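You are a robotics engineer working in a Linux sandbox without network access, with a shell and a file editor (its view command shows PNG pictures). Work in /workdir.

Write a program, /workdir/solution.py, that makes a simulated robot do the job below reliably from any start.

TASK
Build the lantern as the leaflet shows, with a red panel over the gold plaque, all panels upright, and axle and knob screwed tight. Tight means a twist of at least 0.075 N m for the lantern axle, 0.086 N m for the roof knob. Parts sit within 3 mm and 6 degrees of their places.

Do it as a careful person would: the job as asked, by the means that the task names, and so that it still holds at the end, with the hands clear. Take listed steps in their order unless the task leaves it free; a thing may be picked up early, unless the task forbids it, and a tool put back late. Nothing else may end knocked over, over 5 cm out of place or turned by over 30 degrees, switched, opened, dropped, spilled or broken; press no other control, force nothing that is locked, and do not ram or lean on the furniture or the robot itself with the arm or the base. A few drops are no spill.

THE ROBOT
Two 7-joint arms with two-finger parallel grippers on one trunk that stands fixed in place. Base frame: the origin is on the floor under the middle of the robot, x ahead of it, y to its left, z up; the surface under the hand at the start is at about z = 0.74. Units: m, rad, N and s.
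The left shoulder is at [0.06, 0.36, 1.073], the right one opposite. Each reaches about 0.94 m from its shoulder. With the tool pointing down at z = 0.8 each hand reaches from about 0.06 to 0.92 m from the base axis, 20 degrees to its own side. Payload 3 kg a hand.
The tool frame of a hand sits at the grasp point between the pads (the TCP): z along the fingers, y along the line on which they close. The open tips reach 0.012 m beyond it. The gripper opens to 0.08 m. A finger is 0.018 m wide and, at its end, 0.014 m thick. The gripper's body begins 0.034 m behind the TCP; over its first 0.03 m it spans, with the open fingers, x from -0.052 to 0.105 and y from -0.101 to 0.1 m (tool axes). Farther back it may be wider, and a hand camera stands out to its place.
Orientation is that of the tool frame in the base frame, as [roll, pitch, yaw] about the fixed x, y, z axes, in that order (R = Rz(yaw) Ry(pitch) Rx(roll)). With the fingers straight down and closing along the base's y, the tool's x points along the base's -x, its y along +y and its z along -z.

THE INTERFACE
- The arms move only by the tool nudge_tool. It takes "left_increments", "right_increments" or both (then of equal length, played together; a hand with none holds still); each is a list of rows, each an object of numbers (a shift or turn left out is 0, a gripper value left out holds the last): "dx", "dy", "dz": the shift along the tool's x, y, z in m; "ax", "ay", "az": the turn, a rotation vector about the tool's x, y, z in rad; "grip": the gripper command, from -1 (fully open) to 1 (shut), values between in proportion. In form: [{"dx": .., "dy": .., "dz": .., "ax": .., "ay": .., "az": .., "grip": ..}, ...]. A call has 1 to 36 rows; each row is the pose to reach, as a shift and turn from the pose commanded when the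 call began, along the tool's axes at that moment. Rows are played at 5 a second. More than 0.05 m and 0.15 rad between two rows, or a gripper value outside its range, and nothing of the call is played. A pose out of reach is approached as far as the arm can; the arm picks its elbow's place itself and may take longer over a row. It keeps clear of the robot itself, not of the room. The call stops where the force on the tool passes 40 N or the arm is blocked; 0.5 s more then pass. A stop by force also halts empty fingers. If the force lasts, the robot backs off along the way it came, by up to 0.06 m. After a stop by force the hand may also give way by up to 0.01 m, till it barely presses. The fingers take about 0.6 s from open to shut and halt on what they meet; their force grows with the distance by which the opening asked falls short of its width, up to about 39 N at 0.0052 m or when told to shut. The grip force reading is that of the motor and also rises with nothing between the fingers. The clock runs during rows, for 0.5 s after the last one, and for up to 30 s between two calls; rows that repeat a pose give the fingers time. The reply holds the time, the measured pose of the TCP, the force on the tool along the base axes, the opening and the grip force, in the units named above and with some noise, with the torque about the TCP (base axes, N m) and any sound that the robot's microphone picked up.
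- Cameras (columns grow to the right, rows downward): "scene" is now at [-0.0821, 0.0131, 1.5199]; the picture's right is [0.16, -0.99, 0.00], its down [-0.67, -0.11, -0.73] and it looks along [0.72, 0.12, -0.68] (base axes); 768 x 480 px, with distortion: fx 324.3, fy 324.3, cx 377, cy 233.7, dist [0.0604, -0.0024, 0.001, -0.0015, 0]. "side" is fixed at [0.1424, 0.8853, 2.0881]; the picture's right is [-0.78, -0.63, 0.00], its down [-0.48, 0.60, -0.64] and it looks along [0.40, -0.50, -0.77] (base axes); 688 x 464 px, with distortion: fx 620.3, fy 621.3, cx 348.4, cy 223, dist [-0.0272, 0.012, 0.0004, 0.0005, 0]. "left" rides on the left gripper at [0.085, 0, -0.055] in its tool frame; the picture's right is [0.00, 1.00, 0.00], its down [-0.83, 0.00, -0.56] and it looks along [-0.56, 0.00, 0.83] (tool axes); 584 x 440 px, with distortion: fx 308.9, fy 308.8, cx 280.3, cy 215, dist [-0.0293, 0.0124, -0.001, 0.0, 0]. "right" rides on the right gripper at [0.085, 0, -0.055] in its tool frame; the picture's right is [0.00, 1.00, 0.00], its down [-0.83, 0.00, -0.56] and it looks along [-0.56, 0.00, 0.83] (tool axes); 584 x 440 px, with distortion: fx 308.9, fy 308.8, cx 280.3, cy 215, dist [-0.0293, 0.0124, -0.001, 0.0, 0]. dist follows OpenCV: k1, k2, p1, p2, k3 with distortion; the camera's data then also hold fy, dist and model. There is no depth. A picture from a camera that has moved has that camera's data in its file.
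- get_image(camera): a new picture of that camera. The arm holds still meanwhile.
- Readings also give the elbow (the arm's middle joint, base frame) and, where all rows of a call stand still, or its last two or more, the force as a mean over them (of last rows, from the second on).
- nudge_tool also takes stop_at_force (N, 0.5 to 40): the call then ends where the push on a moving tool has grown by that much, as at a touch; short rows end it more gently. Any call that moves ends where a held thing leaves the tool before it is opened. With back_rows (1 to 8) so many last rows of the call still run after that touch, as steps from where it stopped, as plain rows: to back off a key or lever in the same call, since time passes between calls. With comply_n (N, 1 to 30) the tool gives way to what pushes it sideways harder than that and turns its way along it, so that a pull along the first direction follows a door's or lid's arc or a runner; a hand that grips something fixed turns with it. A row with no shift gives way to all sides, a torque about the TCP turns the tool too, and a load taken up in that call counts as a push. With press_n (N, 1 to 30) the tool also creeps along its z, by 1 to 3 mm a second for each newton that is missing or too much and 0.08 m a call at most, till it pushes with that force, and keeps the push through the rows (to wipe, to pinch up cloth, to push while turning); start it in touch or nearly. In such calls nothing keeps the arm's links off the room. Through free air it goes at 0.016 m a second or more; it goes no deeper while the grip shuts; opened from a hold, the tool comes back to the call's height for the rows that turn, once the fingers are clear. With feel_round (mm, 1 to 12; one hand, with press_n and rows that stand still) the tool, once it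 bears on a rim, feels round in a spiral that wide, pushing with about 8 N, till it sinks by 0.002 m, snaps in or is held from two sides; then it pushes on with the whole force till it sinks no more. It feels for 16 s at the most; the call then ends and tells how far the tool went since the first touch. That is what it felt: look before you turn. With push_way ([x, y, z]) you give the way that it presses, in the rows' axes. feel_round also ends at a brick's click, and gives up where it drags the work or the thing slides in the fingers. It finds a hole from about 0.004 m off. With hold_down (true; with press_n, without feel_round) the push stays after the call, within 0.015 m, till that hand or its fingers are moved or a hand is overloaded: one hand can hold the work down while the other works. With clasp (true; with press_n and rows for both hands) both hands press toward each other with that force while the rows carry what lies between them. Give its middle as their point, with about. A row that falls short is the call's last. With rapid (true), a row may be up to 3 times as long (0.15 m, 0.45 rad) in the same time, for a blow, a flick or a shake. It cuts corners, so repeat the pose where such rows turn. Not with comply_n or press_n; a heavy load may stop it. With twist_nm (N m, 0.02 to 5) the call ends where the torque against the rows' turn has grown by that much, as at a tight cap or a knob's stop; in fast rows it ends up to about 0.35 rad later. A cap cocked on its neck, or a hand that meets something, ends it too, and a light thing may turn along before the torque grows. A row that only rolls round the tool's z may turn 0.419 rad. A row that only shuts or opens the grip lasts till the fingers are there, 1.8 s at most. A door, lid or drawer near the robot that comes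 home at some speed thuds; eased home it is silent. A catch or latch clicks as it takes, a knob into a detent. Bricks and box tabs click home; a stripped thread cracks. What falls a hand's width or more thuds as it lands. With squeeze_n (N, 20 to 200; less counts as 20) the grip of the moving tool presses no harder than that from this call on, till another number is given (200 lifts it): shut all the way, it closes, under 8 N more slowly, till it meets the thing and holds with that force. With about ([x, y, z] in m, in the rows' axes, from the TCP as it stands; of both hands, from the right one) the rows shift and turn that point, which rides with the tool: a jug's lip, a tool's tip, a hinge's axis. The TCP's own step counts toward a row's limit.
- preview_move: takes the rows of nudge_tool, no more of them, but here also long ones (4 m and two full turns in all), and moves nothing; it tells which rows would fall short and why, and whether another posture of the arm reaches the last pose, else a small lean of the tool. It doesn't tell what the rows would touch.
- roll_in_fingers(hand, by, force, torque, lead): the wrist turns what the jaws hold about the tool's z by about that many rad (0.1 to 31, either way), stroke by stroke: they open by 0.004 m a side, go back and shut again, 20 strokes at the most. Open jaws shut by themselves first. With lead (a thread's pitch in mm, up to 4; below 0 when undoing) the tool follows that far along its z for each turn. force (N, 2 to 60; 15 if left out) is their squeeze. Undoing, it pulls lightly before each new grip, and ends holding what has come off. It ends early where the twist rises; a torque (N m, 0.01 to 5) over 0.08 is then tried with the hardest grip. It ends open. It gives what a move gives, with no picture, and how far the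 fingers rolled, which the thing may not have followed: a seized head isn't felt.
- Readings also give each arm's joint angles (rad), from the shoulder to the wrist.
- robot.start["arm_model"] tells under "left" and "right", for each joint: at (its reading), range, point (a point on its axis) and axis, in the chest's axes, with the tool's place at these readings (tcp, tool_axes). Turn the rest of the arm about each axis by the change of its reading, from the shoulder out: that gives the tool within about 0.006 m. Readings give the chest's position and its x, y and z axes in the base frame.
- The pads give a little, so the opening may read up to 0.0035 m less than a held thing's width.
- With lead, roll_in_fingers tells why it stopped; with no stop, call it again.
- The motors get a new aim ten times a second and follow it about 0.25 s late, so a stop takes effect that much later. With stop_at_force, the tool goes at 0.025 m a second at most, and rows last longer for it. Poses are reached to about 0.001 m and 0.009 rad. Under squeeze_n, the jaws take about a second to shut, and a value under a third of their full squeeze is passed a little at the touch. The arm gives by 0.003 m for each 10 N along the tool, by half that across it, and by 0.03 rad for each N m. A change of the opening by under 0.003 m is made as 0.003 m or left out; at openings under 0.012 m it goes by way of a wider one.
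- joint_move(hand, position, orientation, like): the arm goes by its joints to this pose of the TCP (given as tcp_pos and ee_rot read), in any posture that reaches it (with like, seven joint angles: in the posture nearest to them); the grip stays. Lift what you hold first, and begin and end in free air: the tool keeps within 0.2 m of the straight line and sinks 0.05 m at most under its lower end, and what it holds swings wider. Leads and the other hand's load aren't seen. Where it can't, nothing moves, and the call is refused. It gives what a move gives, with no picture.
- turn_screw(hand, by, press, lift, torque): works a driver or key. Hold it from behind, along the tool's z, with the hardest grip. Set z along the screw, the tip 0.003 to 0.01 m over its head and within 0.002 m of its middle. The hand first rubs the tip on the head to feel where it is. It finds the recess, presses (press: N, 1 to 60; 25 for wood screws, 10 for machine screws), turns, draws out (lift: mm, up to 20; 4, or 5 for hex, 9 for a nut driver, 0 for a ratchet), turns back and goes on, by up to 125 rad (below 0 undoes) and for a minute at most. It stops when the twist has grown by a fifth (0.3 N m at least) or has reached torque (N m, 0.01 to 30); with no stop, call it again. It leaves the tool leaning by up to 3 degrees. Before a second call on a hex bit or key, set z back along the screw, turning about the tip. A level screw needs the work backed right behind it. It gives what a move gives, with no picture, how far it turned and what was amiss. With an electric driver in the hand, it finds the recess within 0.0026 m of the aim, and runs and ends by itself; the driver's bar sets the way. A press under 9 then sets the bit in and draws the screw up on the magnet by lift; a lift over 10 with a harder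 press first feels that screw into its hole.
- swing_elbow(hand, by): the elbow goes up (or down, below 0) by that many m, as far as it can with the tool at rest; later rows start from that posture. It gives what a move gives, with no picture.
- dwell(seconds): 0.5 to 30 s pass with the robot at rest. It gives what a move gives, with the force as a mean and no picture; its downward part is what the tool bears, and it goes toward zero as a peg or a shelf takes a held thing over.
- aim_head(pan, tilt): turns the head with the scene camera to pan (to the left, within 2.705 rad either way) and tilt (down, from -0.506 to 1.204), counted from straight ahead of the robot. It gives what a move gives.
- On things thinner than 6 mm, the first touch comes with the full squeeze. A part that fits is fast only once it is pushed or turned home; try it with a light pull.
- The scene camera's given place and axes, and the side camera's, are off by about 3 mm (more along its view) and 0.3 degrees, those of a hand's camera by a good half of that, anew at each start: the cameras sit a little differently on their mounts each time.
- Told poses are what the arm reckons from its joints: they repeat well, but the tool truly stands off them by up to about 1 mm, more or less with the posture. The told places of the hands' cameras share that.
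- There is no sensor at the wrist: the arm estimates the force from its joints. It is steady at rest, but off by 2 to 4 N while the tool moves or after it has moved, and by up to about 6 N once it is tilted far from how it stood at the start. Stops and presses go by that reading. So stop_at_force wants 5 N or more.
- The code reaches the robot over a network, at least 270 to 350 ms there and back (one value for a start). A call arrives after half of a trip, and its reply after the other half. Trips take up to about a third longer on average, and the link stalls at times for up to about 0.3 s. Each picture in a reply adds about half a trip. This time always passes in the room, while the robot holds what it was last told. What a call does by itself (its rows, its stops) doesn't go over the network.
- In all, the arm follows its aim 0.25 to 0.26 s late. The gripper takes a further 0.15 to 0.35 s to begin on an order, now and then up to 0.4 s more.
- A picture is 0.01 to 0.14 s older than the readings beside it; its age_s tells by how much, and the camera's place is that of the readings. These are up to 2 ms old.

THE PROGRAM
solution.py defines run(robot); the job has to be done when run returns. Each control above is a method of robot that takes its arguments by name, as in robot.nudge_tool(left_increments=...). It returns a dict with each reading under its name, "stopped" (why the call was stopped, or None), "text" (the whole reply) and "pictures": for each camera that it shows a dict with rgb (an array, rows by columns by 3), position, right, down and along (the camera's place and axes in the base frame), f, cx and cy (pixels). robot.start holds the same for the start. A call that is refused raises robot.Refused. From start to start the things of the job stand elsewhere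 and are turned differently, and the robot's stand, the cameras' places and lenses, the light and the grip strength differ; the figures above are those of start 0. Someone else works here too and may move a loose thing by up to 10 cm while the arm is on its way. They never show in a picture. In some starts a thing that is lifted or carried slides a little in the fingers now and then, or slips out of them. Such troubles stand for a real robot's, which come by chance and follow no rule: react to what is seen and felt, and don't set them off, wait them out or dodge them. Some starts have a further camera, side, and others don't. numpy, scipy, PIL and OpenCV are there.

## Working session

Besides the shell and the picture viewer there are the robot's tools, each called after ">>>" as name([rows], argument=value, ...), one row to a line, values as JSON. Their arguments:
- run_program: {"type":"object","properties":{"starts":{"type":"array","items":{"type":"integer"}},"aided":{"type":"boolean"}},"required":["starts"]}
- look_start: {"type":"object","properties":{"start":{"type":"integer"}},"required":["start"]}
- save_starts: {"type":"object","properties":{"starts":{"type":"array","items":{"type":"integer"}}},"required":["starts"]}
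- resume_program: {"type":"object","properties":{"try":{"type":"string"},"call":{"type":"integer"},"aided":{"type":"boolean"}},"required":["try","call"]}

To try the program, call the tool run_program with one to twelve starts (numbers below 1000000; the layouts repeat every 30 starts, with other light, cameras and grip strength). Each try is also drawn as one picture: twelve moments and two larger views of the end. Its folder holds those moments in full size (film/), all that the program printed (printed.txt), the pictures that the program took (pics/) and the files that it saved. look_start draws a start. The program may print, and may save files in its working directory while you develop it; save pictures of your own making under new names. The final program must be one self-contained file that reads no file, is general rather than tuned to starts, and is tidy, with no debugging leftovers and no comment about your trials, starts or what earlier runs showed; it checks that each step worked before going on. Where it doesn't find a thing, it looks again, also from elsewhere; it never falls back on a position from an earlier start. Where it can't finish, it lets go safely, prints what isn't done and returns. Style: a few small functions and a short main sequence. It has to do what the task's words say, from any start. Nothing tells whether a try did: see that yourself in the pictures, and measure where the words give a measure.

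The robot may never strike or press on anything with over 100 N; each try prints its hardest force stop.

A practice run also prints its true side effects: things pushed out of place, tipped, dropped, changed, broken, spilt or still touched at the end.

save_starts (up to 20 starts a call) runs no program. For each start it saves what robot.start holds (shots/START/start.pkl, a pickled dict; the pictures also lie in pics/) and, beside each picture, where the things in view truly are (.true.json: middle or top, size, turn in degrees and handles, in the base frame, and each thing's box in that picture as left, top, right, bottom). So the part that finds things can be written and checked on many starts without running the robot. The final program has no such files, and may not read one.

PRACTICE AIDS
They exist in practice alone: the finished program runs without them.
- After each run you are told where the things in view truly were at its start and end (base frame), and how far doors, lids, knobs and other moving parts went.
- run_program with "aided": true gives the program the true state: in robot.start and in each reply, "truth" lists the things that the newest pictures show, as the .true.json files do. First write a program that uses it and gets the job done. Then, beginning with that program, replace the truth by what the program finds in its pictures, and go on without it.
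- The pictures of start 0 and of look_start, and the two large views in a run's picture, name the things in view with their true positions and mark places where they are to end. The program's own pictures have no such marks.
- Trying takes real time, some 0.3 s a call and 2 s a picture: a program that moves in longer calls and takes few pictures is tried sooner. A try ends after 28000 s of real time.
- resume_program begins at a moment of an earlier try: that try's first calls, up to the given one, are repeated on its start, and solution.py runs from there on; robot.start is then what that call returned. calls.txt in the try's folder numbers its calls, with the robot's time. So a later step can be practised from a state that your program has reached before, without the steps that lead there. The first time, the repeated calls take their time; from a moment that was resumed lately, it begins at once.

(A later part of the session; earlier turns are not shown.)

```bash
cd /workdir && cat src/g_scene.py src/i_handle.py
```

```text
# ---------------------------------------------------------------- the things on the table

def cylinder(radius, low, high, sides=12):
    return np.vstack([ring(radius, low, sides), ring(radius, high, sides)])


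def across(width, heights, yaws=CIRCLE, out=0.0):
    """Grips across a part, best deep and at the first height; the camera is toward its foot or, in low grips, its top."""
    return [Grip(at(-(out + back) * heading(yaw), z), down(yaw + PI * up, PI * (up - 0.5)), width, 400 * back + 20 * (heights[0] - z) + 2 * up)
            for z in heights for up in {False, z < 0.03} for yaw in yaws for back in (0, 0.003, 0.006, 0.0095)]


class Thing:
    """shape gives its edges and bodies its bulk; a part is gripped across width, at grip over its foot."""

    def __init__(self, name, colour, shape, bodies, width=0, grip=0, yaws=ROUND, leans=(0,), **more):
        self.name, self.colour, self.bodies, self.width = name, colour, bodies, width
        self.shape = self.held_shape = self.seated_shape = shape
        self.least = 0.25  # the share of its edges that has to show in the fingers and on its seat
        self.grips = [Grip((0, 0, grip + 0.003 * bool(lean)), down(yaw, lean), width) for lean in leans for yaw in yaws]
        self.points = np.vstack([np.linspace(body[:, None], body[::2], 7).reshape(-1, 3) for body in bodies])
        self.height = self.points[:, 2].max()
        self.middle, self.top = self.height / 2 * Z, [self.height * Z]
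        self.pose = self.slot = self.seat = None  # in the room, in its rack, and on the base once it is there
        self.play = 0.003, 0.003, 0.05  # how far it may lean and turn where it stands
        self.squeeze, self.threaded, self.fallen = 200, False, False
        self.spin = 0.02  # how far it may turn as the fingers shut
        self.pivots = self.sways = [0]  # how it may swing between the pads, and lean in its slot
        self.slack = 0.005  # from how far above its place it finds its own way down
        self.rock = 0.004  # how far it may tilt on the lantern
        self.spots = []  # where its colour shows when a rack or the base bears it
        self.lying_grips = []
        self.rolls = [0]  # the turns about its axis that show other edges in the same outline
        self.top_mark = None  # tells how well pictures bear out which end is its top
        vars(self).update(more)

    def rise_over(self, seat):
        """How much higher its main body reaches than it would on this seat."""
        return (self.pose @ self.bodies[0])[:, 2].max() - (seat @ self.bodies[0])[:, 2].max()


def all_things():
    knob_grips = [Grip((-0.004, 0, 0.013), down(yaw, level + lean), 0.025)
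                  for yaw, level in ((PI, PI / 2), (0, -PI / 2)) for lean in (0, -0.4, 0.4, 0.7)]
    things = [
        Thing("base", "wood", base_shape, [cylinder(0.112, 0, 0.022, 6)]),
        Thing("block", "tan", block_shape, [box(0.056, 0.134, 0, 0.02)]),
        Thing("comb", "tan", comb_shape, [box(0.1, 0.069, 0, 0.024)]),
        Thing("leaflet", "white", None, [box(0.03, 0.21, 0, z) + z / 2 * X for z in (0.06, 0.14, 0.22, 0.32)]),
        Thing("roof", "red", roof_shape, [cylinder(0.112, 0, 0.02, 6), cylinder(0.08, 0, 0.035, 6), cylinder(0.015, 0, 0.055)],
              0.029, 0.049, ROUND + PI / 24, (0, 0.35, 0.55, 0.72),  # on the flats of its neck, or it would turn in the fingers
              top=ring(0.065, 0.024, 6, PI / 6), spin=0.12, slack=0.012, rock=0.02, spots=LOOKS["roof"][0][0][1]),
        Thing("drum", "teal", drum_shape, [cylinder(0.029, 0, 0.073)], 0.055, 0.06, leans=(0, 0.4), squeeze=20,
              lying_grips=across(0.055, [0.02]), top_mark=vanes_mark),
        Thing("lamp", "white", lamp_shape, [cylinder(0.027, 0, 0.022)], 0.054, 0.0145, leans=(0, 0.4), squeeze=20),
        Thing("knob", "gold", knob_shape, [KNOB_BODY], 0.025, 0.016, threaded=True, lying_grips=knob_grips),
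        Thing("axle", "steel", axle_shape, [cylinder(0.007, 0, 0.041), cylinder(0.004, 0, 0.1875)], 0.0075, 0.168,
              slot=("block", AXLE_SLOT), threaded=True, slack=0.007, lying_grips=across(0.0135, (0.031, 0.02)))]
    post_grips = across(0.0235, (0.07, 0.05, 0.028, 0.015))
    things += [Thing(f"post {k + 1}", "wood", post_shape, [cylinder(0.012, 0.012, 0.139), cylinder(0.008, 0, 0.012)], 0.0235, 0.127, SIXTHS + PI / 6,
                     slot=("block", slot), lying_grips=post_grips, rolls=SIXTHS / 3, spots=lattice([0], [0], (0.062, 0.118)))
               for k, slot in enumerate(POST_SLOTS)]
    panel_grips = across(0.075, (0.06, 0.04, 0.02), (PI / 2, -PI / 2)) + across(0.005, (0.06, 0.04, 0.02), (0, PI), 0.026)
    for name, colour, slots, contrast in (("red", "red", RED_SLOTS, -REDDER), ("yellow", "gold", YELLOW_SLOTS, -GOLDEN)):
        shape = partial(panel_shape, contrast=contrast)
        things += [Thing(f"{name} panel {k + 1}", colour, shape, [PANEL_BODY], 0.005, 0.113, (0, PI), slot=("comb", slot),
                         held_shape=partial(shape, held=True), seated_shape=seated_panel_shape, least=0.5,
                         play=(0.04, 0.003, 0.05), pivots=np.linspace(-0.4, 0.4, 11), sways=(0, -0.08, 0.08), lying_grips=panel_grips,
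                         top_mark=partial(plain_mark, colour), spots=lattice((-0.03, 0, 0.03), [0], (0.062, 0.118)))
                   for k, slot in enumerate(slots)]
    return {thing.name: thing for thing in things}


def cells(points):
    """Rows and columns of the grid under these points."""
    index = np.clip(((points[:, :2] - GRID[0, 0, :2]) / CELL).round().astype(int), 0, np.array(GRID.shape[:2]) - 1)
    return index[:, 0], index[:, 1]


def relief(things):
    """How high these things stand over each cell of the grid."""
    heights = np.zeros(GRID.shape[:2], np.float32)
    for points in sorted((thing.pose @ body for thing in things for body in thing.bodies), key=lambda p: p[:, 2].max()):
        cv2.fillConvexPoly(heights, cv2.convexHull(np.c_[cells(points)[::-1]].astype(np.int32)), points[:, 2].max())
    return heights


def distance_to(mask):
    return CELL * cv2.distanceTransform((~mask).astype(np.uint8), cv2.DIST_L2, 5)


class Room:
    """Tells how awkward poses of a hand are among some things."""

    def __init__(self, things):
        self.heights = relief(things)
        self.grown = [(n * CELL, cv2.dilate(self.heights, cv2.getStructuringElement(cv2.MORPH_ELLIPSE, (2 * n + 1,) * 2))) for n in (1, 2, 3, 5, 8)]

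    def cost(self, hand, tool, opening):
        stretch, twist = hand.stretch(tool), abs(hand.twist(tool) + hand.side * PI / 4)
        if not 0.3 < stretch < 0.7165 or twist + 0.7 * norm(tool.R[:2, 2]) > 2.6 or (bend := hand.bend(tool)) < -0.42:
            return np.inf
        parts = hand.body(tool, opening)
        if any((part[:, 2] < np.maximum(heights[cells(part)], TABLE - 0.001)).any() for part, (_, heights) in zip(parts, self.grown)):
            return np.inf
        points = np.vstack(parts)
        under = cells(points)
        close = np.array([(points[:, 2] < heights[under] + margin).sum() for margin, heights in self.grown])
        failures = sum(norm((aim.p - tool.p)[:2]) < 0.03 and (aim.R * tool.R).sum() > 2.9 for aim in hand.failed_aims)
        return (np.sqrt(close) @ (0, 1, 0.5, 0.2, 0.06) + 60 * max(stretch - 0.68, 0) + 3 * max(twist - 2.2, 0) + 4 * failures
                + 4 * max(-bend, 0) + 0.25 * abs(hand.twist(tool)) + 1.5 * norm(tool.R[:2, 2]) + 4 * max(-hand.side * tool.p[1], 0))

    def raised(self, hand, way):
        """The way, raised so that the hand and what it holds pass over everything."""
        load = hand.hold @ hand.held.points
        points = [np.vstack([*hand.body(tool, hand.opening), tool @ load]) for tool in way]
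        need = np.array([tool.p[2] + (np.maximum(self.grown[3][1][cells(p)], TABLE) + 0.03 - p[:, 2]).max() for tool, p in zip(way, points)])
        steps = np.arange(len(way))
        heights = (np.maximum(need, [tool.p[2] for tool in way]) - 0.016 * (abs(steps[:, None] - steps) - 1).clip(0)).max(1)
        return [Pose(at(tool.p, z), tool.R) for tool, z in zip(way, heights)]


class Scene:
    """The robot's hands and what it knows of the table."""

    def __init__(self, robot):
        self.robot, self.things = robot, all_things()
        self.hands = [Hand(robot, name) for name in ("left", "right")]
        self.base = self.things["base"]
        self.table_edge = self.bare = None  # for each cell: how far inside the table's edge it is, whether it shows bare
        self.plaque_known = False
        self.busy = None  # the part that was last reached for
        self.tries = 0  # that have failed at this step

    def bar(self, least):
        """How well a thing has to match; less is asked where looking anew has shown nothing better."""
        return least * 0.8 ** np.clip(self.tries - 1, 0, 3)

    def others(self, *things):
        return [thing for thing in self.things.values() if thing.pose and thing not in things and not self.holder(thing)]

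    def holder(self, part):
        return next((hand for hand in self.hands if hand.held is part), None)

    def parts(self, kind):
        return [thing for thing in self.things.values() if kind in thing.name]

    def riders(self, thing):
        """The parts that a rack or the base bears, each with its pose on it."""
        if thing is self.base:
            return [(part, part.seat) for part in self.things.values() if part.seat]
        return [(part, Pose(part.slot[1])) for part in self.things.values() if part.slot and part.slot[0] == thing.name]

    def nearest_hand(self, part):
        return min(self.hands, key=lambda hand: norm(hand.pose.p - part.pose.p))

    def put(self, thing, pose):
        """Notes where a thing stands, and with it the parts that it bears."""
        thing.pose = pose
        for part, place in self.riders(thing):
            part.pose = pose @ place

    def travel(self, hand, goal, opening=None):
        """Sends the other hand aside and takes this one to goal, above all that stands on the table."""
        for other in self.hands:
            if other is not hand and not other.held and norm(other.pose.p - other.aside.p) > 0.05:
                other.go_aside()
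        self.cross(hand, goal, opening)

    def cross(self, hand, goal, opening=None):
        if hand.held:
            return self.carry(hand, goal)
        near = distance_to_way(hand.pose.p, goal.p) < 0.17
        hand.travel(goal, max(relief(self.others(self.things["leaflet"]))[near].max(), TABLE + 0.1) + 0.045, opening=opening)

    def carry(self, hand, goal):
        """Carries the held part to goal at an easy pace, over the table and no higher than things need."""
        def risk(way):
            places = np.array([pose.p for pose in way])
            return places[:, 2].mean() + 0.1 * norm(np.diff(places, axis=0)).sum() + 3 * (0.08 - self.table_edge[cells(places)]).clip(0).mean()
        room, count = Room(self.others()), 4 + int(norm(goal.p - hand.pose.p) / 0.016)
        way = min((room.raised(hand, hand.way_to(goal, count, detour)) for detour in (0, -0.15, 0.15, -0.3, 0.3)), key=risk)
        hand.follow(2 * way[:1] + way + way[-1:], goal, pace=0.022)  # repeated poses keep the corners square

    def plan(self, part, places, grips):
        """The best hand, grip and place for taking a part to one of these places."""
        room, best = Room(self.others(part)), (np.inf,)
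        for hand in self.hands:
            picks = [(room.cost(hand, part.pose @ grip, grip.opening) + grip.cost, grip) for grip in grips]
            for cost, grip in sorted(picks, key=lambda pick: pick[0]):
                for place in places if cost < best[0] else ():
                    swing = abs(hand.twist(place @ grip) - hand.twist(part.pose @ grip))
                    total = cost + room.cost(hand, place @ grip, grip.opening) + 0.15 * swing
                    best = min(best, (total, hand, grip, place), key=lambda option: option[0])
        if best[0] == np.inf:
            raise OutOfReach(f"no hand gets at the {part.name}")
        return best[1:]


def distance_to_way(first, last):
    """For each cell, how far it is from the straight way between two points."""
    way, offset = (last - first)[:2], GRID[..., :2] - first[:2]
    return norm(offset - np.clip(offset @ way / (way @ way + 1e-9), 0, 1)[..., None] * way)


# ---------------------------------------------------------------- handling

def take(scene, part, hand, grip):
    """Grips a part; it is seen from above and again between the fingers."""
    scene.busy = part
    rise = (part.pose @ np.vstack(part.bodies))[:, 2].max() + 0.045 - (part.pose @ grip).p[2]
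    scene.travel(hand, (part.pose @ grip).shifted(rise * Z), grip.opening)
    see(scene, hand, part, 0.004)
    hand.move((part.pose @ grip).shifted((rise - 0.015) * Z), part.pose @ grip, stop_at_force=10)
    if norm(hand.pose.p - part.pose @ grip.p) > 0.004:
        raise hand.failure(f"met something on its way to the {part.name}")
    with suppress(Trouble):
        see(scene, hand, part, 0.002)
    hand.settle(Pose(at(part.pose @ grip.p, hand.pose.p[2]), part.pose.R @ grip.R), 0.0013)
    miss = hand.pose.inverse() @ part.pose @ grip
    hand.shut(part.squeeze if grip.width < 0.07 else 20)
    if abs(hand.opening - grip.width) > 0.004:
        raise hand.failure(f"missed the {part.name}")
    hand.held, hand.grip, part.slot = part, grip, None
    hand.hold = Pose(miss.p * (1, 0, 1), turn(rotvec(miss.R) * Y)) @ grip.inverse()  # the pads square the rest


def let_go(hand):
    part = hand.held
    part.pose, part.fallen = hand.pose @ hand.hold, False
    hand.open(hand.grip.opening - 0.002)
    hand.move(hand.within_reach(hand.pose.shifted(0.07 * Z)))


def set_down(scene, hand, place):
    scene.travel(hand, hand.carrying(place.shifted(0.02 * Z)))
    with suppress(Trouble):
        see_held(hand, hand.look())
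    hand.touch(hand.carrying(place.shifted(-0.001 * Z)))
    let_go(hand)


def free_spots(scene, part, allowed=True):
    """For each hand, a few bare spots of the table with room around them."""
    gap, spots = distance_to(relief(scene.others(part)) > 0), []
    radius = norm((part.pose @ part.points - part.pose @ part.middle)[:, :2]).max()
    crowding = (5 * (0.11 - gap).clip(0) + 60 * (radius + 0.025 - gap).clip(0) + 30 * (0.03 - distance_to(~scene.bare)).clip(0)
                + 4 * (0.13 - scene.table_edge).clip(0) + norm(GRID[..., :2] - part.pose.p[:2]))
    for hand in scene.hands:
        reach = norm(GRID[..., :2] - hand.shoulder[:2])
        cost = np.where(allowed & (gap > radius + 0.01) & (scene.table_edge > 0.055) & (reach < 0.77), crowding + 3 * (reach - 0.66).clip(0), np.inf)
        for _ in range(6):
            if cost.min() < np.inf:
                spots.append(GRID.reshape(-1, 3)[cost.argmin()] + TABLE * Z)
                cost[near(spots[-1], 0.08)] = np.inf
    if not spots:
        raise OutOfReach(f"there is no room for the {part.name}")
    return spots


def same_way_up(part, spots):
    rest = at_rest(part, Pose(TABLE * Z, part.pose.R) @ Pose(-part.middle))
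    return [standing(at(spot, 0), a) @ rest for spot in spots for a in ROUND[::2]]


def easiest(scene, hand, places):
    """The place to which a hand best takes what it holds."""
    room = Room(scene.others())

    def cost(place):
        tool = hand.carrying(place)
        return room.cost(hand, tool, hand.grip.opening) + 0.15 * abs(hand.twist(tool) - hand.twist(hand.pose))
    place = min(places, key=cost)
    if cost(place) == np.inf:
        raise OutOfReach(f"the {hand.name} hand can't take the {hand.held.name} to its place")
    return place


def lay_down(scene, hand):
    """Puts what a hand holds, if anything, on a free spot of the table."""
    if part := hand.held:
        if hand.grip in part.lying_grips and not is_lying(part):
            part.pose = Pose(hand.pose.p, down(0)) @ hand.hold
        set_down(scene, hand, easiest(scene, hand, same_way_up(part, free_spots(scene, part))))


def is_lying(part):
    return part.pose.R[2, 2] < 0.7


def grips_on(part):
    return part.lying_grips if is_lying(part) else part.grips


def shift(scene, part, hand, grip, place):
    take(scene, part, hand, grip)
    set_down(scene, hand, place)


def drag(scene, thing, points, way):
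    """Draws a thing this way over the table, with the shut fingertips on one of these points of its top."""
    room = Room(scene.others(thing))

    def cost(hand, tool):
        poses = [tool.shifted(part * way) for part in (0, 0.25, 0.5, 0.75, 1)]
        return 0.6 * sum(room.cost(hand, pose, 0) for pose in poses) + 3 * abs(hand.twist(poses[0]) - hand.twist(poses[-1]))
    options = [(hand, Pose(point + (0.012 * np.cos(lean) + 0.009 * abs(np.sin(lean))) * Z, down(yaw, lean)))
               for point in points for hand in scene.hands for yaw in ROUND for lean in (0, 0.3, -0.3, 0.55, 0.8)]
    hand, touch = min(options, key=lambda option: cost(*option))
    if cost(hand, touch) == np.inf:
        raise OutOfReach(f"no hand gets at the {thing.name}")
    scene.travel(hand, touch.shifted(0.015 * Z), 0)
    if not hand.touch(touch.shifted(-0.012 * Z)):
        raise hand.failure(f"missed the {thing.name}")
    pressed = Pose(at(touch.p, hand.pose.p[2] - (0.002 if thing.width else 0.004)), touch.R)
    ramp = [between(hand.pose, pressed, part) for part in (0.25, 0.5, 0.75, 1)]
    hand.move(*ramp, pressed.shifted(way), pressed.shifted(way + 0.008 * Z), pressed.shifted(way + 0.035 * Z), pace=0.014)
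    scene.put(thing, thing.pose.shifted(way))


def draw_free(scene, part):
    """Draws a part a short way, to where the fingers get round it."""
    room, points = Room(scene.others(part)), part.pose @ part.points
    grips = [grip for grip in grips_on(part) if (part.pose @ grip).R[2, 2] < -0.9]
    rise = (part.points.max(0) / abs(part.pose.R[2]).clip(0.001))[:2].min()
    back = [part.pose @ (k * part.middle) + rise * Z for k in (1, 0.6, 1.4, 0.3, 1.7)] if is_lying(part) else part.pose @ part.top

    def blocked(way):
        under = cells(points + way)
        return np.mean((room.heights[under] > points[:, 2] + 0.002) | (scene.table_edge[under] == 0))

    def handy(way):
        return any(room.cost(hand, (part.pose @ grip).shifted(way + 0.001 * Z), grip.opening + 0.016) < 15 for hand in scene.hands for grip in grips)
    gap, ways = distance_to(room.heights > 0).clip(0, 0.05), [length * heading(a) for length in (0.03, 0.05, 0.08, 0.11, 0.15, 0.2) for a in ROUND]
    for way in sorted(ways, key=lambda way: norm(way) - 1.5 * gap[cells(points + way)].mean()):
        if max(blocked(k * way) for k in np.linspace(0.1, 1, 10)) <= blocked(0 * Z) + 0.01 and handy(way):
            with suppress(OutOfReach):
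                drag(scene, part, back, way)
                return locate(scene, part, [])
    raise OutOfReach(f"no hand gets at the {part.name}")


def hand_over(scene, giver):
    """Holds a part that is gripped across upright before the robot, where the other hand takes it by its top."""
    part, taker = giver.held, next(hand for hand in scene.hands if hand is not giver)
    lean = giver.grip.R[2, 0] * PI / 2
    offer = Pose((0.6, 0.08 * giver.side, 0.98), down(giver.side * lean, lean))
    back = Pose(-0.08 * Z)
    scene.travel(giver, Room(scene.others()).raised(giver, [offer, offer @ back])[0])
    part.pose, room = giver.pose @ giver.hold, Room([giver])

    def best_grip():
        return min(part.grips, key=lambda grip: room.cost(taker, part.pose @ grip, grip.opening))
    scene.travel(taker, (part.pose @ best_grip()).shifted(0.06 * Z), best_grip().opening)
    part.pose, _ = fit_any_way(scene, [clear_view(scene, taker, part)], part, [part.pose], flips=[0])
    take(scene, part, taker, best_grip())
    giver.open(giver.grip.opening)
    giver.move(giver.pose @ back)
    scene.carry(taker, taker.pose.shifted(-0.08 * giver.side * Y))


def plan_pick(scene, part, places=None):
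    """The hand, grip and place for a part; one that no hand gets at is drawn free first, unless that would topple it."""
    for drags_left in (3, 2, 1, 0):
        try:
            return scene.plan(part, places or [part.pose], grips_on(part))
        except OutOfReach:
            if not drags_left or part.height > 0.1 and not is_lying(part):
                raise
            draw_free(scene, part)


def move_aside(scene, part, allowed):
    shift(scene, part, *plan_pick(scene, part, same_way_up(part, free_spots(scene, part, allowed))))


def take_for(scene, part, places):
    """Gets a part by its top into a hand that can take it to one of these places; gives the hand and that place."""
    if not scene.holder(part):
        take(scene, part, *plan_pick(scene, part, None if is_lying(part) else places)[:2])
    if scene.holder(part).grip not in part.grips:
        hand_over(scene, scene.holder(part))
    return scene.holder(part), easiest(scene, scene.holder(part), places)


def over(scene, hand, seat, z):
    """The pose of the tool that has the held part's foot this high over a seat on the base."""
    return hand.carrying(scene.base.pose @ Pose(at(seat.p, z), seat.R))


def line_up(scene, hand, seat, entry, hover, marks):
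    """Brings the held part from hover to just above entry, where it meets the lantern."""
    for _ in range(3):
        view = hand.look()
        see_held(hand, view)
        if marks:
            see_lantern(scene, [view.without(*hand.hiding())], marks, at(seat.p, entry))
        if norm((over(scene, hand, seat, entry + hover).p - hand.pose.p)[:2]) < 0.004:
            break
        hand.move(over(scene, hand, seat, entry + hover))
    tool = over(scene, hand, seat, entry + 0.004)
    hand.settle(tool, 0.0005, hand.hold.p)
    if norm((hand.pose @ hand.hold.p - tool @ hand.hold.p)[:2]) > 0.0025:
        raise hand.failure(f"doesn't get the {hand.held.name} over its place")


def lower(hand, depth, feel):
    """Lowers the held part till its foot is this high over the table, and tells if it got there.

    Where it catches, it is pushed again and may feel for the way in; not so a panel, which would swing and lever at the posts.
    """
    def left_to_go():
        return (hand.pose @ hand.hold).p[2] - TABLE - depth
    stiff = len(hand.held.pivots) == 1
    stuck_above = np.inf if stiff else hand.held.slack
    while left_to_go() > hand.held.slack:
        hand.move(hand.pose.shifted(-(left_to_go() + 0.001) * Z), pace=0.0035, stop_at_force=8)
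        if left_to_go() > stuck_above and stiff and feel:
            hand.nudge([{}], press_n=10, feel_round=4, push_way=(-Z @ hand.pose.R).tolist())
        if left_to_go() > stuck_above:
            return False
        stuck_above = max(left_to_go() - 0.004, hand.held.slack)
    return True


def insert(scene, hand, seat, marks, entry, hover, depth):
    """Lines the held part up and lowers it; where it doesn't go in, it is lifted and tried anew, then a little to each side."""
    scene.travel(hand, over(scene, hand, seat, entry + hover))
    for tries, aside in enumerate((0 * Z, 0 * Z, *ring(0.0014, 0, 3, PI / 6))):
        line_up(scene, hand, seat @ Pose(aside), entry, hover, marks)
        if lower(hand, depth, feel=tries > 0):
            return
        hand.move(hand.pose.shifted((TABLE + entry + hover - (hand.pose @ hand.hold).p[2]) * Z), pace=0.01)
    raise Trouble(f"the {hand.held.name} doesn't go in")


def is_seated(scene, hand, part, glance=False):
    """Whether a part is seen on its seat: at a glance from where the hand is, or else from two sides."""
    views = [clear_view(scene, hand, part)] if glance else views_round(scene, hand, part)
    height = height_over_seat(scene, views, part, 0.1)
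    return height is not None and abs(height) < 0.005 or glance and is_seated(scene, hand, part)


def mount(scene, part, seats, marks, entry, hover, depth):
    """Brings a part to one of its seats: lined up by the marks at hover over entry, and let go at depth."""
    if part.seat:
        return
    hand, place = take_for(scene, part, [scene.base.pose @ Pose(at(seat.p, depth), seat.R) for seat in seats])
    seat = min(seats, key=lambda seat: abs(wrap((scene.base.pose @ seat).yaw - place.yaw)))
    insert(scene, hand, seat, marks, entry, hover, depth)
    let_go(hand)
    part.seat, part.pose = seat, scene.base.pose @ seat
    if not part.threaded and not is_seated(scene, hand, part, glance="panel" not in part.name):
        raise Trouble(f"the {part.name} isn't seen in its place")


def roll(scene, hand, part, by):
    """Turns a part on its thread with the hardest grip; tells how far the fingers went and if the twist ended it."""
    tool = Pose(part.pose @ part.grips[0].p, down(bearing(part.pose.p - hand.shoulder) - hand.side * PI / 4))
    hand.travel(Pose(at(tool.p, hand.pose.p[2]), tool.R), 0, opening=part.width + 0.016)
    if hand.move(tool, stop_at_force=10):
        raise hand.failure(f"met something on its way to the {part.name}")
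    try:
        reply = hand.read(scene.robot.roll_in_fingers(hand=hand.name, by=by, force=60, torque=0.2, lead=1000 * LEAD))
    except scene.robot.Refused:
        hand.read(scene.robot.dwell(seconds=1))
        return 0, False
    return reply["fingers rolled"], "twist" in (reply["stopped"] or "")


def screw(scene, part):
    """Rolls a part down its thread till, on its seat, it takes the full twist or the hardest grip turns it no deeper."""
    hand, heights, rolled, firm, stalls = scene.nearest_hand(part), [], 0, False, 0
    while stalls < 3 and len(heights) < 10:
        heights.append(height_over_seat(scene, views_round(scene, hand, part), part))
        if heights[-1] is None:
            raise Trouble(f"the {part.name} isn't seen on its thread")
        if len(heights) > 2 and (firm or heights[-2] - heights[-1] < LEAD * (rolled / (2 * PI) - 1)):
            if max(heights[-2:]) < (0.004 if firm else 0.003):
                return print(f"the {part.name} is within {1000 * abs(heights[-1]):.1f} mm of its seat and",
                             "takes the full twist" if firm else "turns no deeper")
            stalls += 1
        rolled, firm = roll(scene, hand, part, 16 if heights[-1] > 0.001 else 11)
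    raise Trouble(f"the {part.name} doesn't get tight")
```

```bash
cd /workdir && cat src/h_look.py src/k_main.py
```

```text
# ---------------------------------------------------------------- looking

LYING = turn(PI / 2 * Y)
LOOKOUTS = ((0.66, 0.28), (0.66, -0.2)), ((0.6, 0.5), (0.64, -0.05)), ((0.64, 0.05), (0.6, -0.5))


def fit_standing(views, shape, play, pose, reach):
    """Fits a thing that rests on something, within about reach of this pose."""
    return best_fit(views, shape, pose, (reach, reach, 0.0008, *play), standing(pose.p, pose.yaw))


def fit_knob(views, knob, middle):
    """The knob, standing or lying any way round this point."""
    poses = [standing(at(middle, TABLE))] + [Pose(at(middle - 0.014 * heading(a), TABLE + 0.0125), turn(a * Z) @ LYING) for a in ROUND]
    return best_of(fit(views, knob.shape, pose, (0.004, 0.004, 0, 0, 0, 0.15), Pose(at(middle, TABLE))) for pose in poses)


def near(point, reach):
    return norm(GRID[..., :2] - point[:2]) < reach


def find(scene, chart, thing, allowed):
    """Searches the chart for a thing with the parts that show on it, and notes its place."""
    probes, yaws, least = LOOKS[thing.name]
    shape, riders = thing.shape, ([(part, place) for part, place in scene.riders(thing) if part.name == "roof"]
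                                  or [(part, place) for part, place in scene.riders(thing) if len(part.spots) and not part.fallen])
    if riders:
        probes = [(colour, points, weight / 2) for colour, points, weight in probes]
        probes += [(part.colour, place @ part.spots, 0.5 / len(riders)) for part, place in riders]
    if thing is scene.base and thing.pose:
        yaws = thing.pose.yaw + np.arange(-6, 6) * PI / 36
    if thing is scene.base and riders:
        shape = group((shape, Pose((0, 0, 0))), *[(part.shape, place) for part, place in riders])
        allowed, least = allowed & near(thing.pose.p, 0.15), 0.45
    pose, score = chart.search(probes, yaws, allowed)
    close = [view for view in chart.views if view.camera.p[2] < 1.35]
    if thing.name == "knob":
        pose, share = fit_knob(close, thing, pose.p)
    elif shape:
        pose, share = fit_standing(close, shape, thing.play, pose, 0.005)
        if thing.pose and (again := fit_standing(close, shape, thing.play, thing.pose, 0.003))[1] > max(share - 0.1, 0.3):
            pose, share = again
        pose = standing(at(pose.p, TABLE), pose.yaw)
    if shape and share < 0.15 and thing.pose and norm(pose.p - thing.pose.p) < 0.04:  # its colours alone give only a rough place
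        pose = thing.pose
    if any(part.fallen for part, _ in riders):  # a roof that may sit askew doesn't tell how the lantern is turned
        pose = standing(pose.p, thing.pose.yaw)
    found = score > scene.bar(least) or shape and share > 0.45 and score > 0.6 * least
    if found:
        scene.put(thing, pose)
    return found


def find_plaque(scene, chart):
    """Turns the base's frame so that the plaque lies between its sockets 0 and 1."""
    spots = lattice((0.098, 0.0995), np.linspace(-0.018, 0.018, 7), [0.0195])
    gold = [chart.share("gold", (scene.base.pose @ standing((0, 0, 0), a + PI / 6) @ spots)[None]).mean() for a in SIXTHS]
    if max(gold) > 0.25 + sorted(gold)[-2]:
        scene.put(scene.base, scene.base.pose @ standing((0, 0, 0), SIXTHS[np.argmax(gold)]))
        scene.plaque_known = True


def find_table(scene, chart):
    shows, say = chart.look_up("table", GRID + TABLE * Z)
    scene.bare = (shows * (say > 0)).max(0) > 0.5
    inner = distance_to(chart.share("table", GRID + TABLE * Z) < 0.5) > 0.014
    _, patches, sizes, _ = cv2.connectedComponentsWithStats(inner.astype(np.uint8))
    largest = (patches == 1 + sizes[1:, cv2.CC_STAT_AREA].argmax()).astype(np.uint8)
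    top = cv2.fillConvexPoly(largest, cv2.convexHull(cv2.findNonZero(largest)), 1)
    scene.table_edge = distance_to(top == 0) + 0.01 * top


def survey(scene, all_round=False):
    """Finds all that stands on the table; for what it misses it looks again from elsewhere. Gives the hands' views."""
    views = []
    for spots in LOOKOUTS:
        for hand, spot in sorted(zip(scene.hands, spots), key=lambda move: abs(move[0].pose.p[1]) - abs(move[1][1])):
            scene.cross(hand, hand.within_reach(Pose((*spot, 1.12), down(0, 0.35))), None if hand.held else 0.08)
        views += [hand.look().without(*hand.hiding()) for hand in scene.hands]
        if all_round and spots != LOOKOUTS[-1]:
            continue
        chart = Map(views + [View(scene.robot.get_image(camera="scene")["pictures"]["scene"])])
        find_table(scene, chart)
        missing, found = [], []
        for thing in map(scene.things.get, LOOKS):
            if thing.seat or thing.fallen or scene.holder(thing):
                continue
            if thing.name == "drum":
                chart.hide([part.pose @ body for bearer in found for part, _ in scene.riders(bearer) for body in part.bodies])
            needed = thing.width or thing is scene.base or any(not part.fallen for part, _ in scene.riders(thing))
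            if not find(scene, chart, thing, (scene.table_edge > 0) & (relief(found) == 0)) and needed:
                missing.append(thing.name)
            elif thing.pose:
                found.append(thing)
        if "base" not in missing and not any(part.seat for part in scene.parts("post")):
            find_plaque(scene, chart)
        if not missing and scene.plaque_known:
            return views
    raise Trouble("can't find the " + " or the ".join(missing or ["plaque"]))


def clear_view(scene, hand, thing):
    """A new view, less the hand and the tall things that stand before this one."""
    view = hand.look()

    def distance(other):
        return norm((other.pose.p - view.camera.p)[:2])
    before = [other for other in scene.others(thing) if other.width and other.height > 0.05 and distance(other) < distance(thing) - 0.01]
    fingers = [other.pose @ body for other in scene.hands if other.held is thing for body in other.bodies[:2]]
    return view.without(*hand.hiding(), *fingers, *[other.pose @ body for other in before for body in other.bodies])


def see(scene, hand, part, reach):
    """Finds a part close to where it is thought to be."""
    views = [clear_view(scene, hand, part)]
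    close = fit_standing(views, part.shape, part.play, part.pose, reach)
    swayed = [part.pose @ Pose((0, 0, 0), turn(sway * X)) for sway in part.sways]
    wide = best_of(fit_standing(views, part.shape, part.play, start, 3 * reach) for start in swayed)
    pose, share = wide if wide[1] > close[1] + 0.15 else close
    if share < scene.bar(0.3):
        raise Trouble(f"the {part.name} isn't seen where it was")
    part.pose = pose


def see_held(hand, view):
    """Finds how the held part sits in the fingers now."""
    part, pose = hand.held, hand.pose @ hand.hold
    out = unit(np.cross(hand.pose.R[:, 1], pose.R[:, 2]))
    frame = Pose(hand.pose.p, np.c_[out, np.cross(pose.R[:, 2], out), pose.R[:, 2]])
    close = best_fit([view], part.held_shape, pose, (0.001, 0.0004, 0.0015, 0.004, 0.01, part.spin), frame)
    swung = [frame @ Pose((0, 0, 0), turn(pivot * Y)) @ frame.inverse() @ pose for pivot in part.pivots]
    wide = best_of(best_fit([view], part.held_shape, start, (0.003, 0.0004, 0.007, 0.004, 0.025, 2 * part.spin), frame) for start in swung)
    pose, share = wide if wide[1] > close[1] + 0.08 else close
    if share < part.least:
        raise Trouble(f"the {part.name} isn't seen in the fingers")
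    hand.hold = hand.pose.inverse() @ pose


def see_lantern(scene, views, marks, point):
    """Finds the base by these marks; its pose is noted so that this point of it comes out right."""
    base = scene.base
    if marks is base_shape:
        views = [view.without(*[part.pose @ body for part, _ in scene.riders(base) for body in part.bodies]) for view in views]
    pose, share = best_fit(views, marks, base.pose, (0.003, 0.003, 0.0005, 0.002, 0.002, 0.025))
    if share < scene.bar(0.25):
        raise Trouble("the lantern isn't seen where it was")
    scene.put(base, standing(at(pose @ point - turn(pose.yaw * Z) @ point, TABLE), pose.yaw))


def look_over(scene, thing, stands, count=1):
    """Views of a thing from above and from different sides; stands are the camera's distances and leans, the best first."""
    room, views = Room(scene.others()), []
    options = [(room.cost(hand, tool, 0.08) + 2 * rank, hand, yaw, tool)
               for rank, (distance, lean) in enumerate(stands) for hand in scene.hands for yaw in ROUND
               for tool in [Pose(thing.pose @ thing.middle, down(yaw, lean)) @ Pose(-(hand.mount @ (distance * Z)))]]
    options = sorted((option for option in options if option[0] < np.inf), key=lambda option: option[0])
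    if not options:
        raise OutOfReach(f"no hand gets over the {thing.name}")
    while options and len(views) < count:
        _, hand, yaw, tool = min(options, key=lambda option: option[0] + 2 * bool(views and option[1] is not hand))
        scene.travel(hand, tool, 0.08)
        views.append(hand.look().without(*hand.hiding()))
        options = [option for option in options if abs(wrap(option[2] - yaw)) > 1.4]
    return views


def clues_to(scene, view, part):
    """For each pixel: 1 where the part's colour shows unexplained, below 0 where it doesn't show, 0 where it may be hidden."""
    def beside(things, pixels=7):
        return cv2.erode(view.without(*[thing.pose @ body for thing in things for body in thing.bodies]).free, np.ones((pixels, pixels)))
    others = scene.others(part)
    alike = [thing for thing in others if thing.width or part.colour == thing.colour]
    on_table = 1 - view.without(GRID[scene.table_edge > 0] + TABLE * Z).free
    unexplained = beside(alike) * beside([thing for thing in others if not thing.shape], 45) * on_table
    in_sight = beside([thing for thing in others if thing.height > 0.05])
    return np.where(blotches(view, part.colour), unexplained, -in_sight * (0.3 if part.colour == "steel" else 1))


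def at_rest(part, pose):
    """The pose, set square on the table if it is nearly so."""
    up = unit(pose.R[2] * (abs(pose.R[2]) > 0.2))
    square = Pose(pose @ part.middle, turn(np.cross(pose.R @ up, Z)) @ pose.R) @ Pose(-part.middle)
    height = (square @ part.points)[:, 2].min() - TABLE
    return square.shifted(-height * Z) if height < 0.004 else pose


def rests(part, middle):
    """The ways in which a stubby part, whose outline tells little, may stand or lie at this point."""
    turns = [np.eye(3)] + [turn(a * Z) @ LYING for a in CIRCLE[:36:2]] if part.height < 0.1 else []
    return [at_rest(part, Pose(at(middle, TABLE), R) @ Pose(-part.middle)) for R in turns]


def fit_any_way(scene, views, part, poses, flips=(0, PI)):
    """Fits a part near one of these poses, with either end up and any way round; gives its pose and the share."""
    chart, spread = Map(views), (0.003, 0.003, 0.003, 0.04, 0.04, 0.15 if len(part.rolls) > 1 else 0.04)
    twins = [other.pose @ other.middle for other in scene.others(part) if other.colour == part.colour]

    def closely(pose):
        pose, share = best_fit(views, part.shape, pose, spread, pose @ Pose(part.middle))
        return pose, share * all(norm(pose @ part.middle - twin) > 0.012 for twin in twins)

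    def merit(result):
        return result[1] + 0.05 * result[0].R[2, 2] + (0.5 * part.top_mark(chart, result[0]) if part.top_mark and result[1] else 0)
    ways = [pose @ Pose(part.middle, turn(flip * Y) @ turn(roll * Z)) @ Pose(-part.middle)
            for pose in poses for flip in flips for roll in part.rolls]
    pose, _ = max(map(closely, ways), key=merit)
    return closely(closely(pose)[0])


def far_guess(scene, views, part):
    """Where a part lies, roughly, by these far views."""
    clues = [clues_to(scene, view, part) for view in views]
    votes = sum(sample(clue.clip(0), view.project(GRID + (TABLE + 0.02) * Z)) for view, clue in zip(views, clues))
    votes = cv2.blur(votes, (3, 3)) * (scene.table_edge > 0)
    return hunt(views, clues, part, GRID[votes >= 0.4 * votes.max()])


def locate(scene, part, far_views):
    """Finds a part however it has fallen: roughly in the far views or where it was last, then closely from above."""
    guesses, best, part.fallen = [part.pose], (part.pose, scene.bar(0.35)), True
    if far_views:
        guesses.insert(int(bool(part.seat or part.slot)), far_guess(scene, far_views, part))
    for part.pose in guesses:
        with suppress(OutOfReach):
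            views = look_over(scene, part, ((0.22, 0.2), (0.3, 0.2), (0.25, -0.25), (0.35, -0.25)), 3)
            outline_at = hunt(views, [clues_to(scene, view, part) for view in views], part, (part.pose @ part.middle)[None])
            result = fit_any_way(scene, views, part, [outline_at, part.pose] + rests(part, outline_at @ part.middle))
            best = max(best, result, key=lambda option: option[1])
        if best[1] > 0.5:
            break
    part.pose = best[0]
    if best[1] == scene.bar(0.35):
        raise Trouble(f"the {part.name} can't be found")
    part.pose, part.slot, part.play = at_rest(part, part.pose), None, (0.01, 0.01, 0.05)
    if part.name == "knob":  # its grips count on its x axis pointing down
        part.pose = part.pose @ standing((0, 0, 0), bearing(-part.pose.R[2]))


def height_over_seat(scene, views, part, doubt=0.0):
    """How far above its seat a part is seen, or None; away from the seat it has to match better by doubt."""
    seat, spread = scene.base.pose @ part.seat, (0.001 * len(views), 0.001 * len(views), 0.003, part.rock, part.rock, 0.02)
    tries = [best_fit(views, part.seated_shape, seat.shifted(z * Z), spread) for z in (0, 0.008, 0.016, 0.025, 0.034)]
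    pose, share = max(tries, key=lambda result: result[1] - doubt * (result[0].p[2] > seat.p[2] + 0.004))
    part.pose = pose if share > part.least else seat
    return part.rise_over(seat) if share > part.least else None


def views_round(scene, hand, part):
    """Two views of a part on the lantern from above: with the hand as it is turned, and a quarter turn on."""
    top = at(part.pose.p, max(part.pose.p[2] + part.height + 0.025, TABLE + AXLE_TOP + 0.025))
    yaw, views = bearing(hand.pose.R[:, 1]) - PI / 2, []
    for quarter in (0, np.copysign(PI / 2, hand.twist(Pose(top, down(yaw))) + hand.side * PI / 4)):
        scene.travel(hand, hand.within_reach(Pose(top, down(yaw - quarter))), 0.05)
        views.append(clear_view(scene, hand, part))
    return views


# ---------------------------------------------------------------- the job

def put_away(scene):
    for hand in scene.hands:
        lay_down(scene, hand)
        hand.go_aside()


def free_hands(scene):
    """Notes what has slipped out of the fingers, and takes the empty hands off whatever they were about."""
    for hand in scene.hands:
        if hand.held:
            hand.read(scene.robot.dwell(seconds=2))
        if not hand.held or hand.opening < hand.grip.width / 2:
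            hand.open(hand.opening + 0.015)
            hand.move(hand.within_reach(hand.pose @ Pose(-0.05 * Z)))
            hand.go_aside()


def recover(scene, new_grip):
    """Looks at the table anew and finds the part that was being handled, which may be on its seat after all."""
    free_hands(scene)
    if new_grip:
        put_away(scene)
    part = scene.busy
    if not part or scene.holder(part):
        return survey(scene)
    part.fallen = True
    views = survey(scene, all_round=True)
    if not part.seat or part.threaded or not is_seated(scene, scene.nearest_hand(part), part):
        locate(scene, part, views)
    seat = part.seat and scene.base.pose @ part.seat
    if seat and norm((part.pose @ part.middle - seat @ part.middle)[:2]) < 0.0045 and abs(part.rise_over(seat)) < (0.02 if part.threaded else 0.006):
        part.pose, part.fallen = seat, False
    else:
        part.seat = None


def next_part(scene, kind):
    """One in the fingers, else one that lies in the lantern's way, else the nearest in its rack, which makes room for the rest."""
    def turn_of(part):
        astray = part.fallen * np.sign(norm((part.pose @ part.middle - scene.base.pose.p)[:2]) - 0.2)
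        return not scene.holder(part), astray, part.pose.p[0]
    return min((part for part in scene.parts(kind) if not part.seat), key=turn_of)


def attempt(scene, kind, step):
    """Does a step, with a part of this kind if it takes one; after trouble it looks and tries again."""
    parts = []
    for scene.tries in range(TRIES):
        try:
            if scene.tries:
                recover(scene, new_grip=scene.tries == TRIES // 2)
            if kind and not any(part.seat for part in parts):
                parts = [next_part(scene, kind)]
            scene.busy = parts[0] if parts else None
            return step(scene, *parts)
        except Trouble as trouble:
            print("trouble:", trouble)
    raise Trouble(f"no success in {TRIES} tries")


TRIES = 8
STEPS = [("finding the parts", None, survey), ("bringing the base within reach", None, bring_base_near),
         ("axle", "axle", fit_axle), ("finding the plaque", None, survey),
         ("lamp", "lamp", partial(thread_on, z=0.024, hover=0.04)), ("drum", "drum", partial(thread_on, z=0.064, hover=0.03)),
         *[(f"post in socket {k + 1}", "post", partial(set_post, socket=k)) for k in range(6)],
         *[(f"red panel on side {k + 1}", "red", partial(set_panel, side=k)) for k in (0, 2, 4)],
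         *[(f"yellow panel on side {k + 1}", "yellow", partial(set_panel, side=k)) for k in (1, 3, 5)],
         ("roof", "roof", put_roof), ("knob", "knob", screw_knob)]


def run(robot):
    scene = Scene(robot)
    for done, (name, kind, step) in enumerate(STEPS):
        try:
            attempt(scene, kind, step)
        except (Trouble, robot.Refused) as trouble:
            print(f"Stopped: {trouble}. Not done:", ", ".join(name for name, _, _ in STEPS[done:]))
            break
        print("done:", name)
    try:
        put_away(scene)
    except (Trouble, robot.Refused) as trouble:
        print("The hands aren't clear:", trouble)
```

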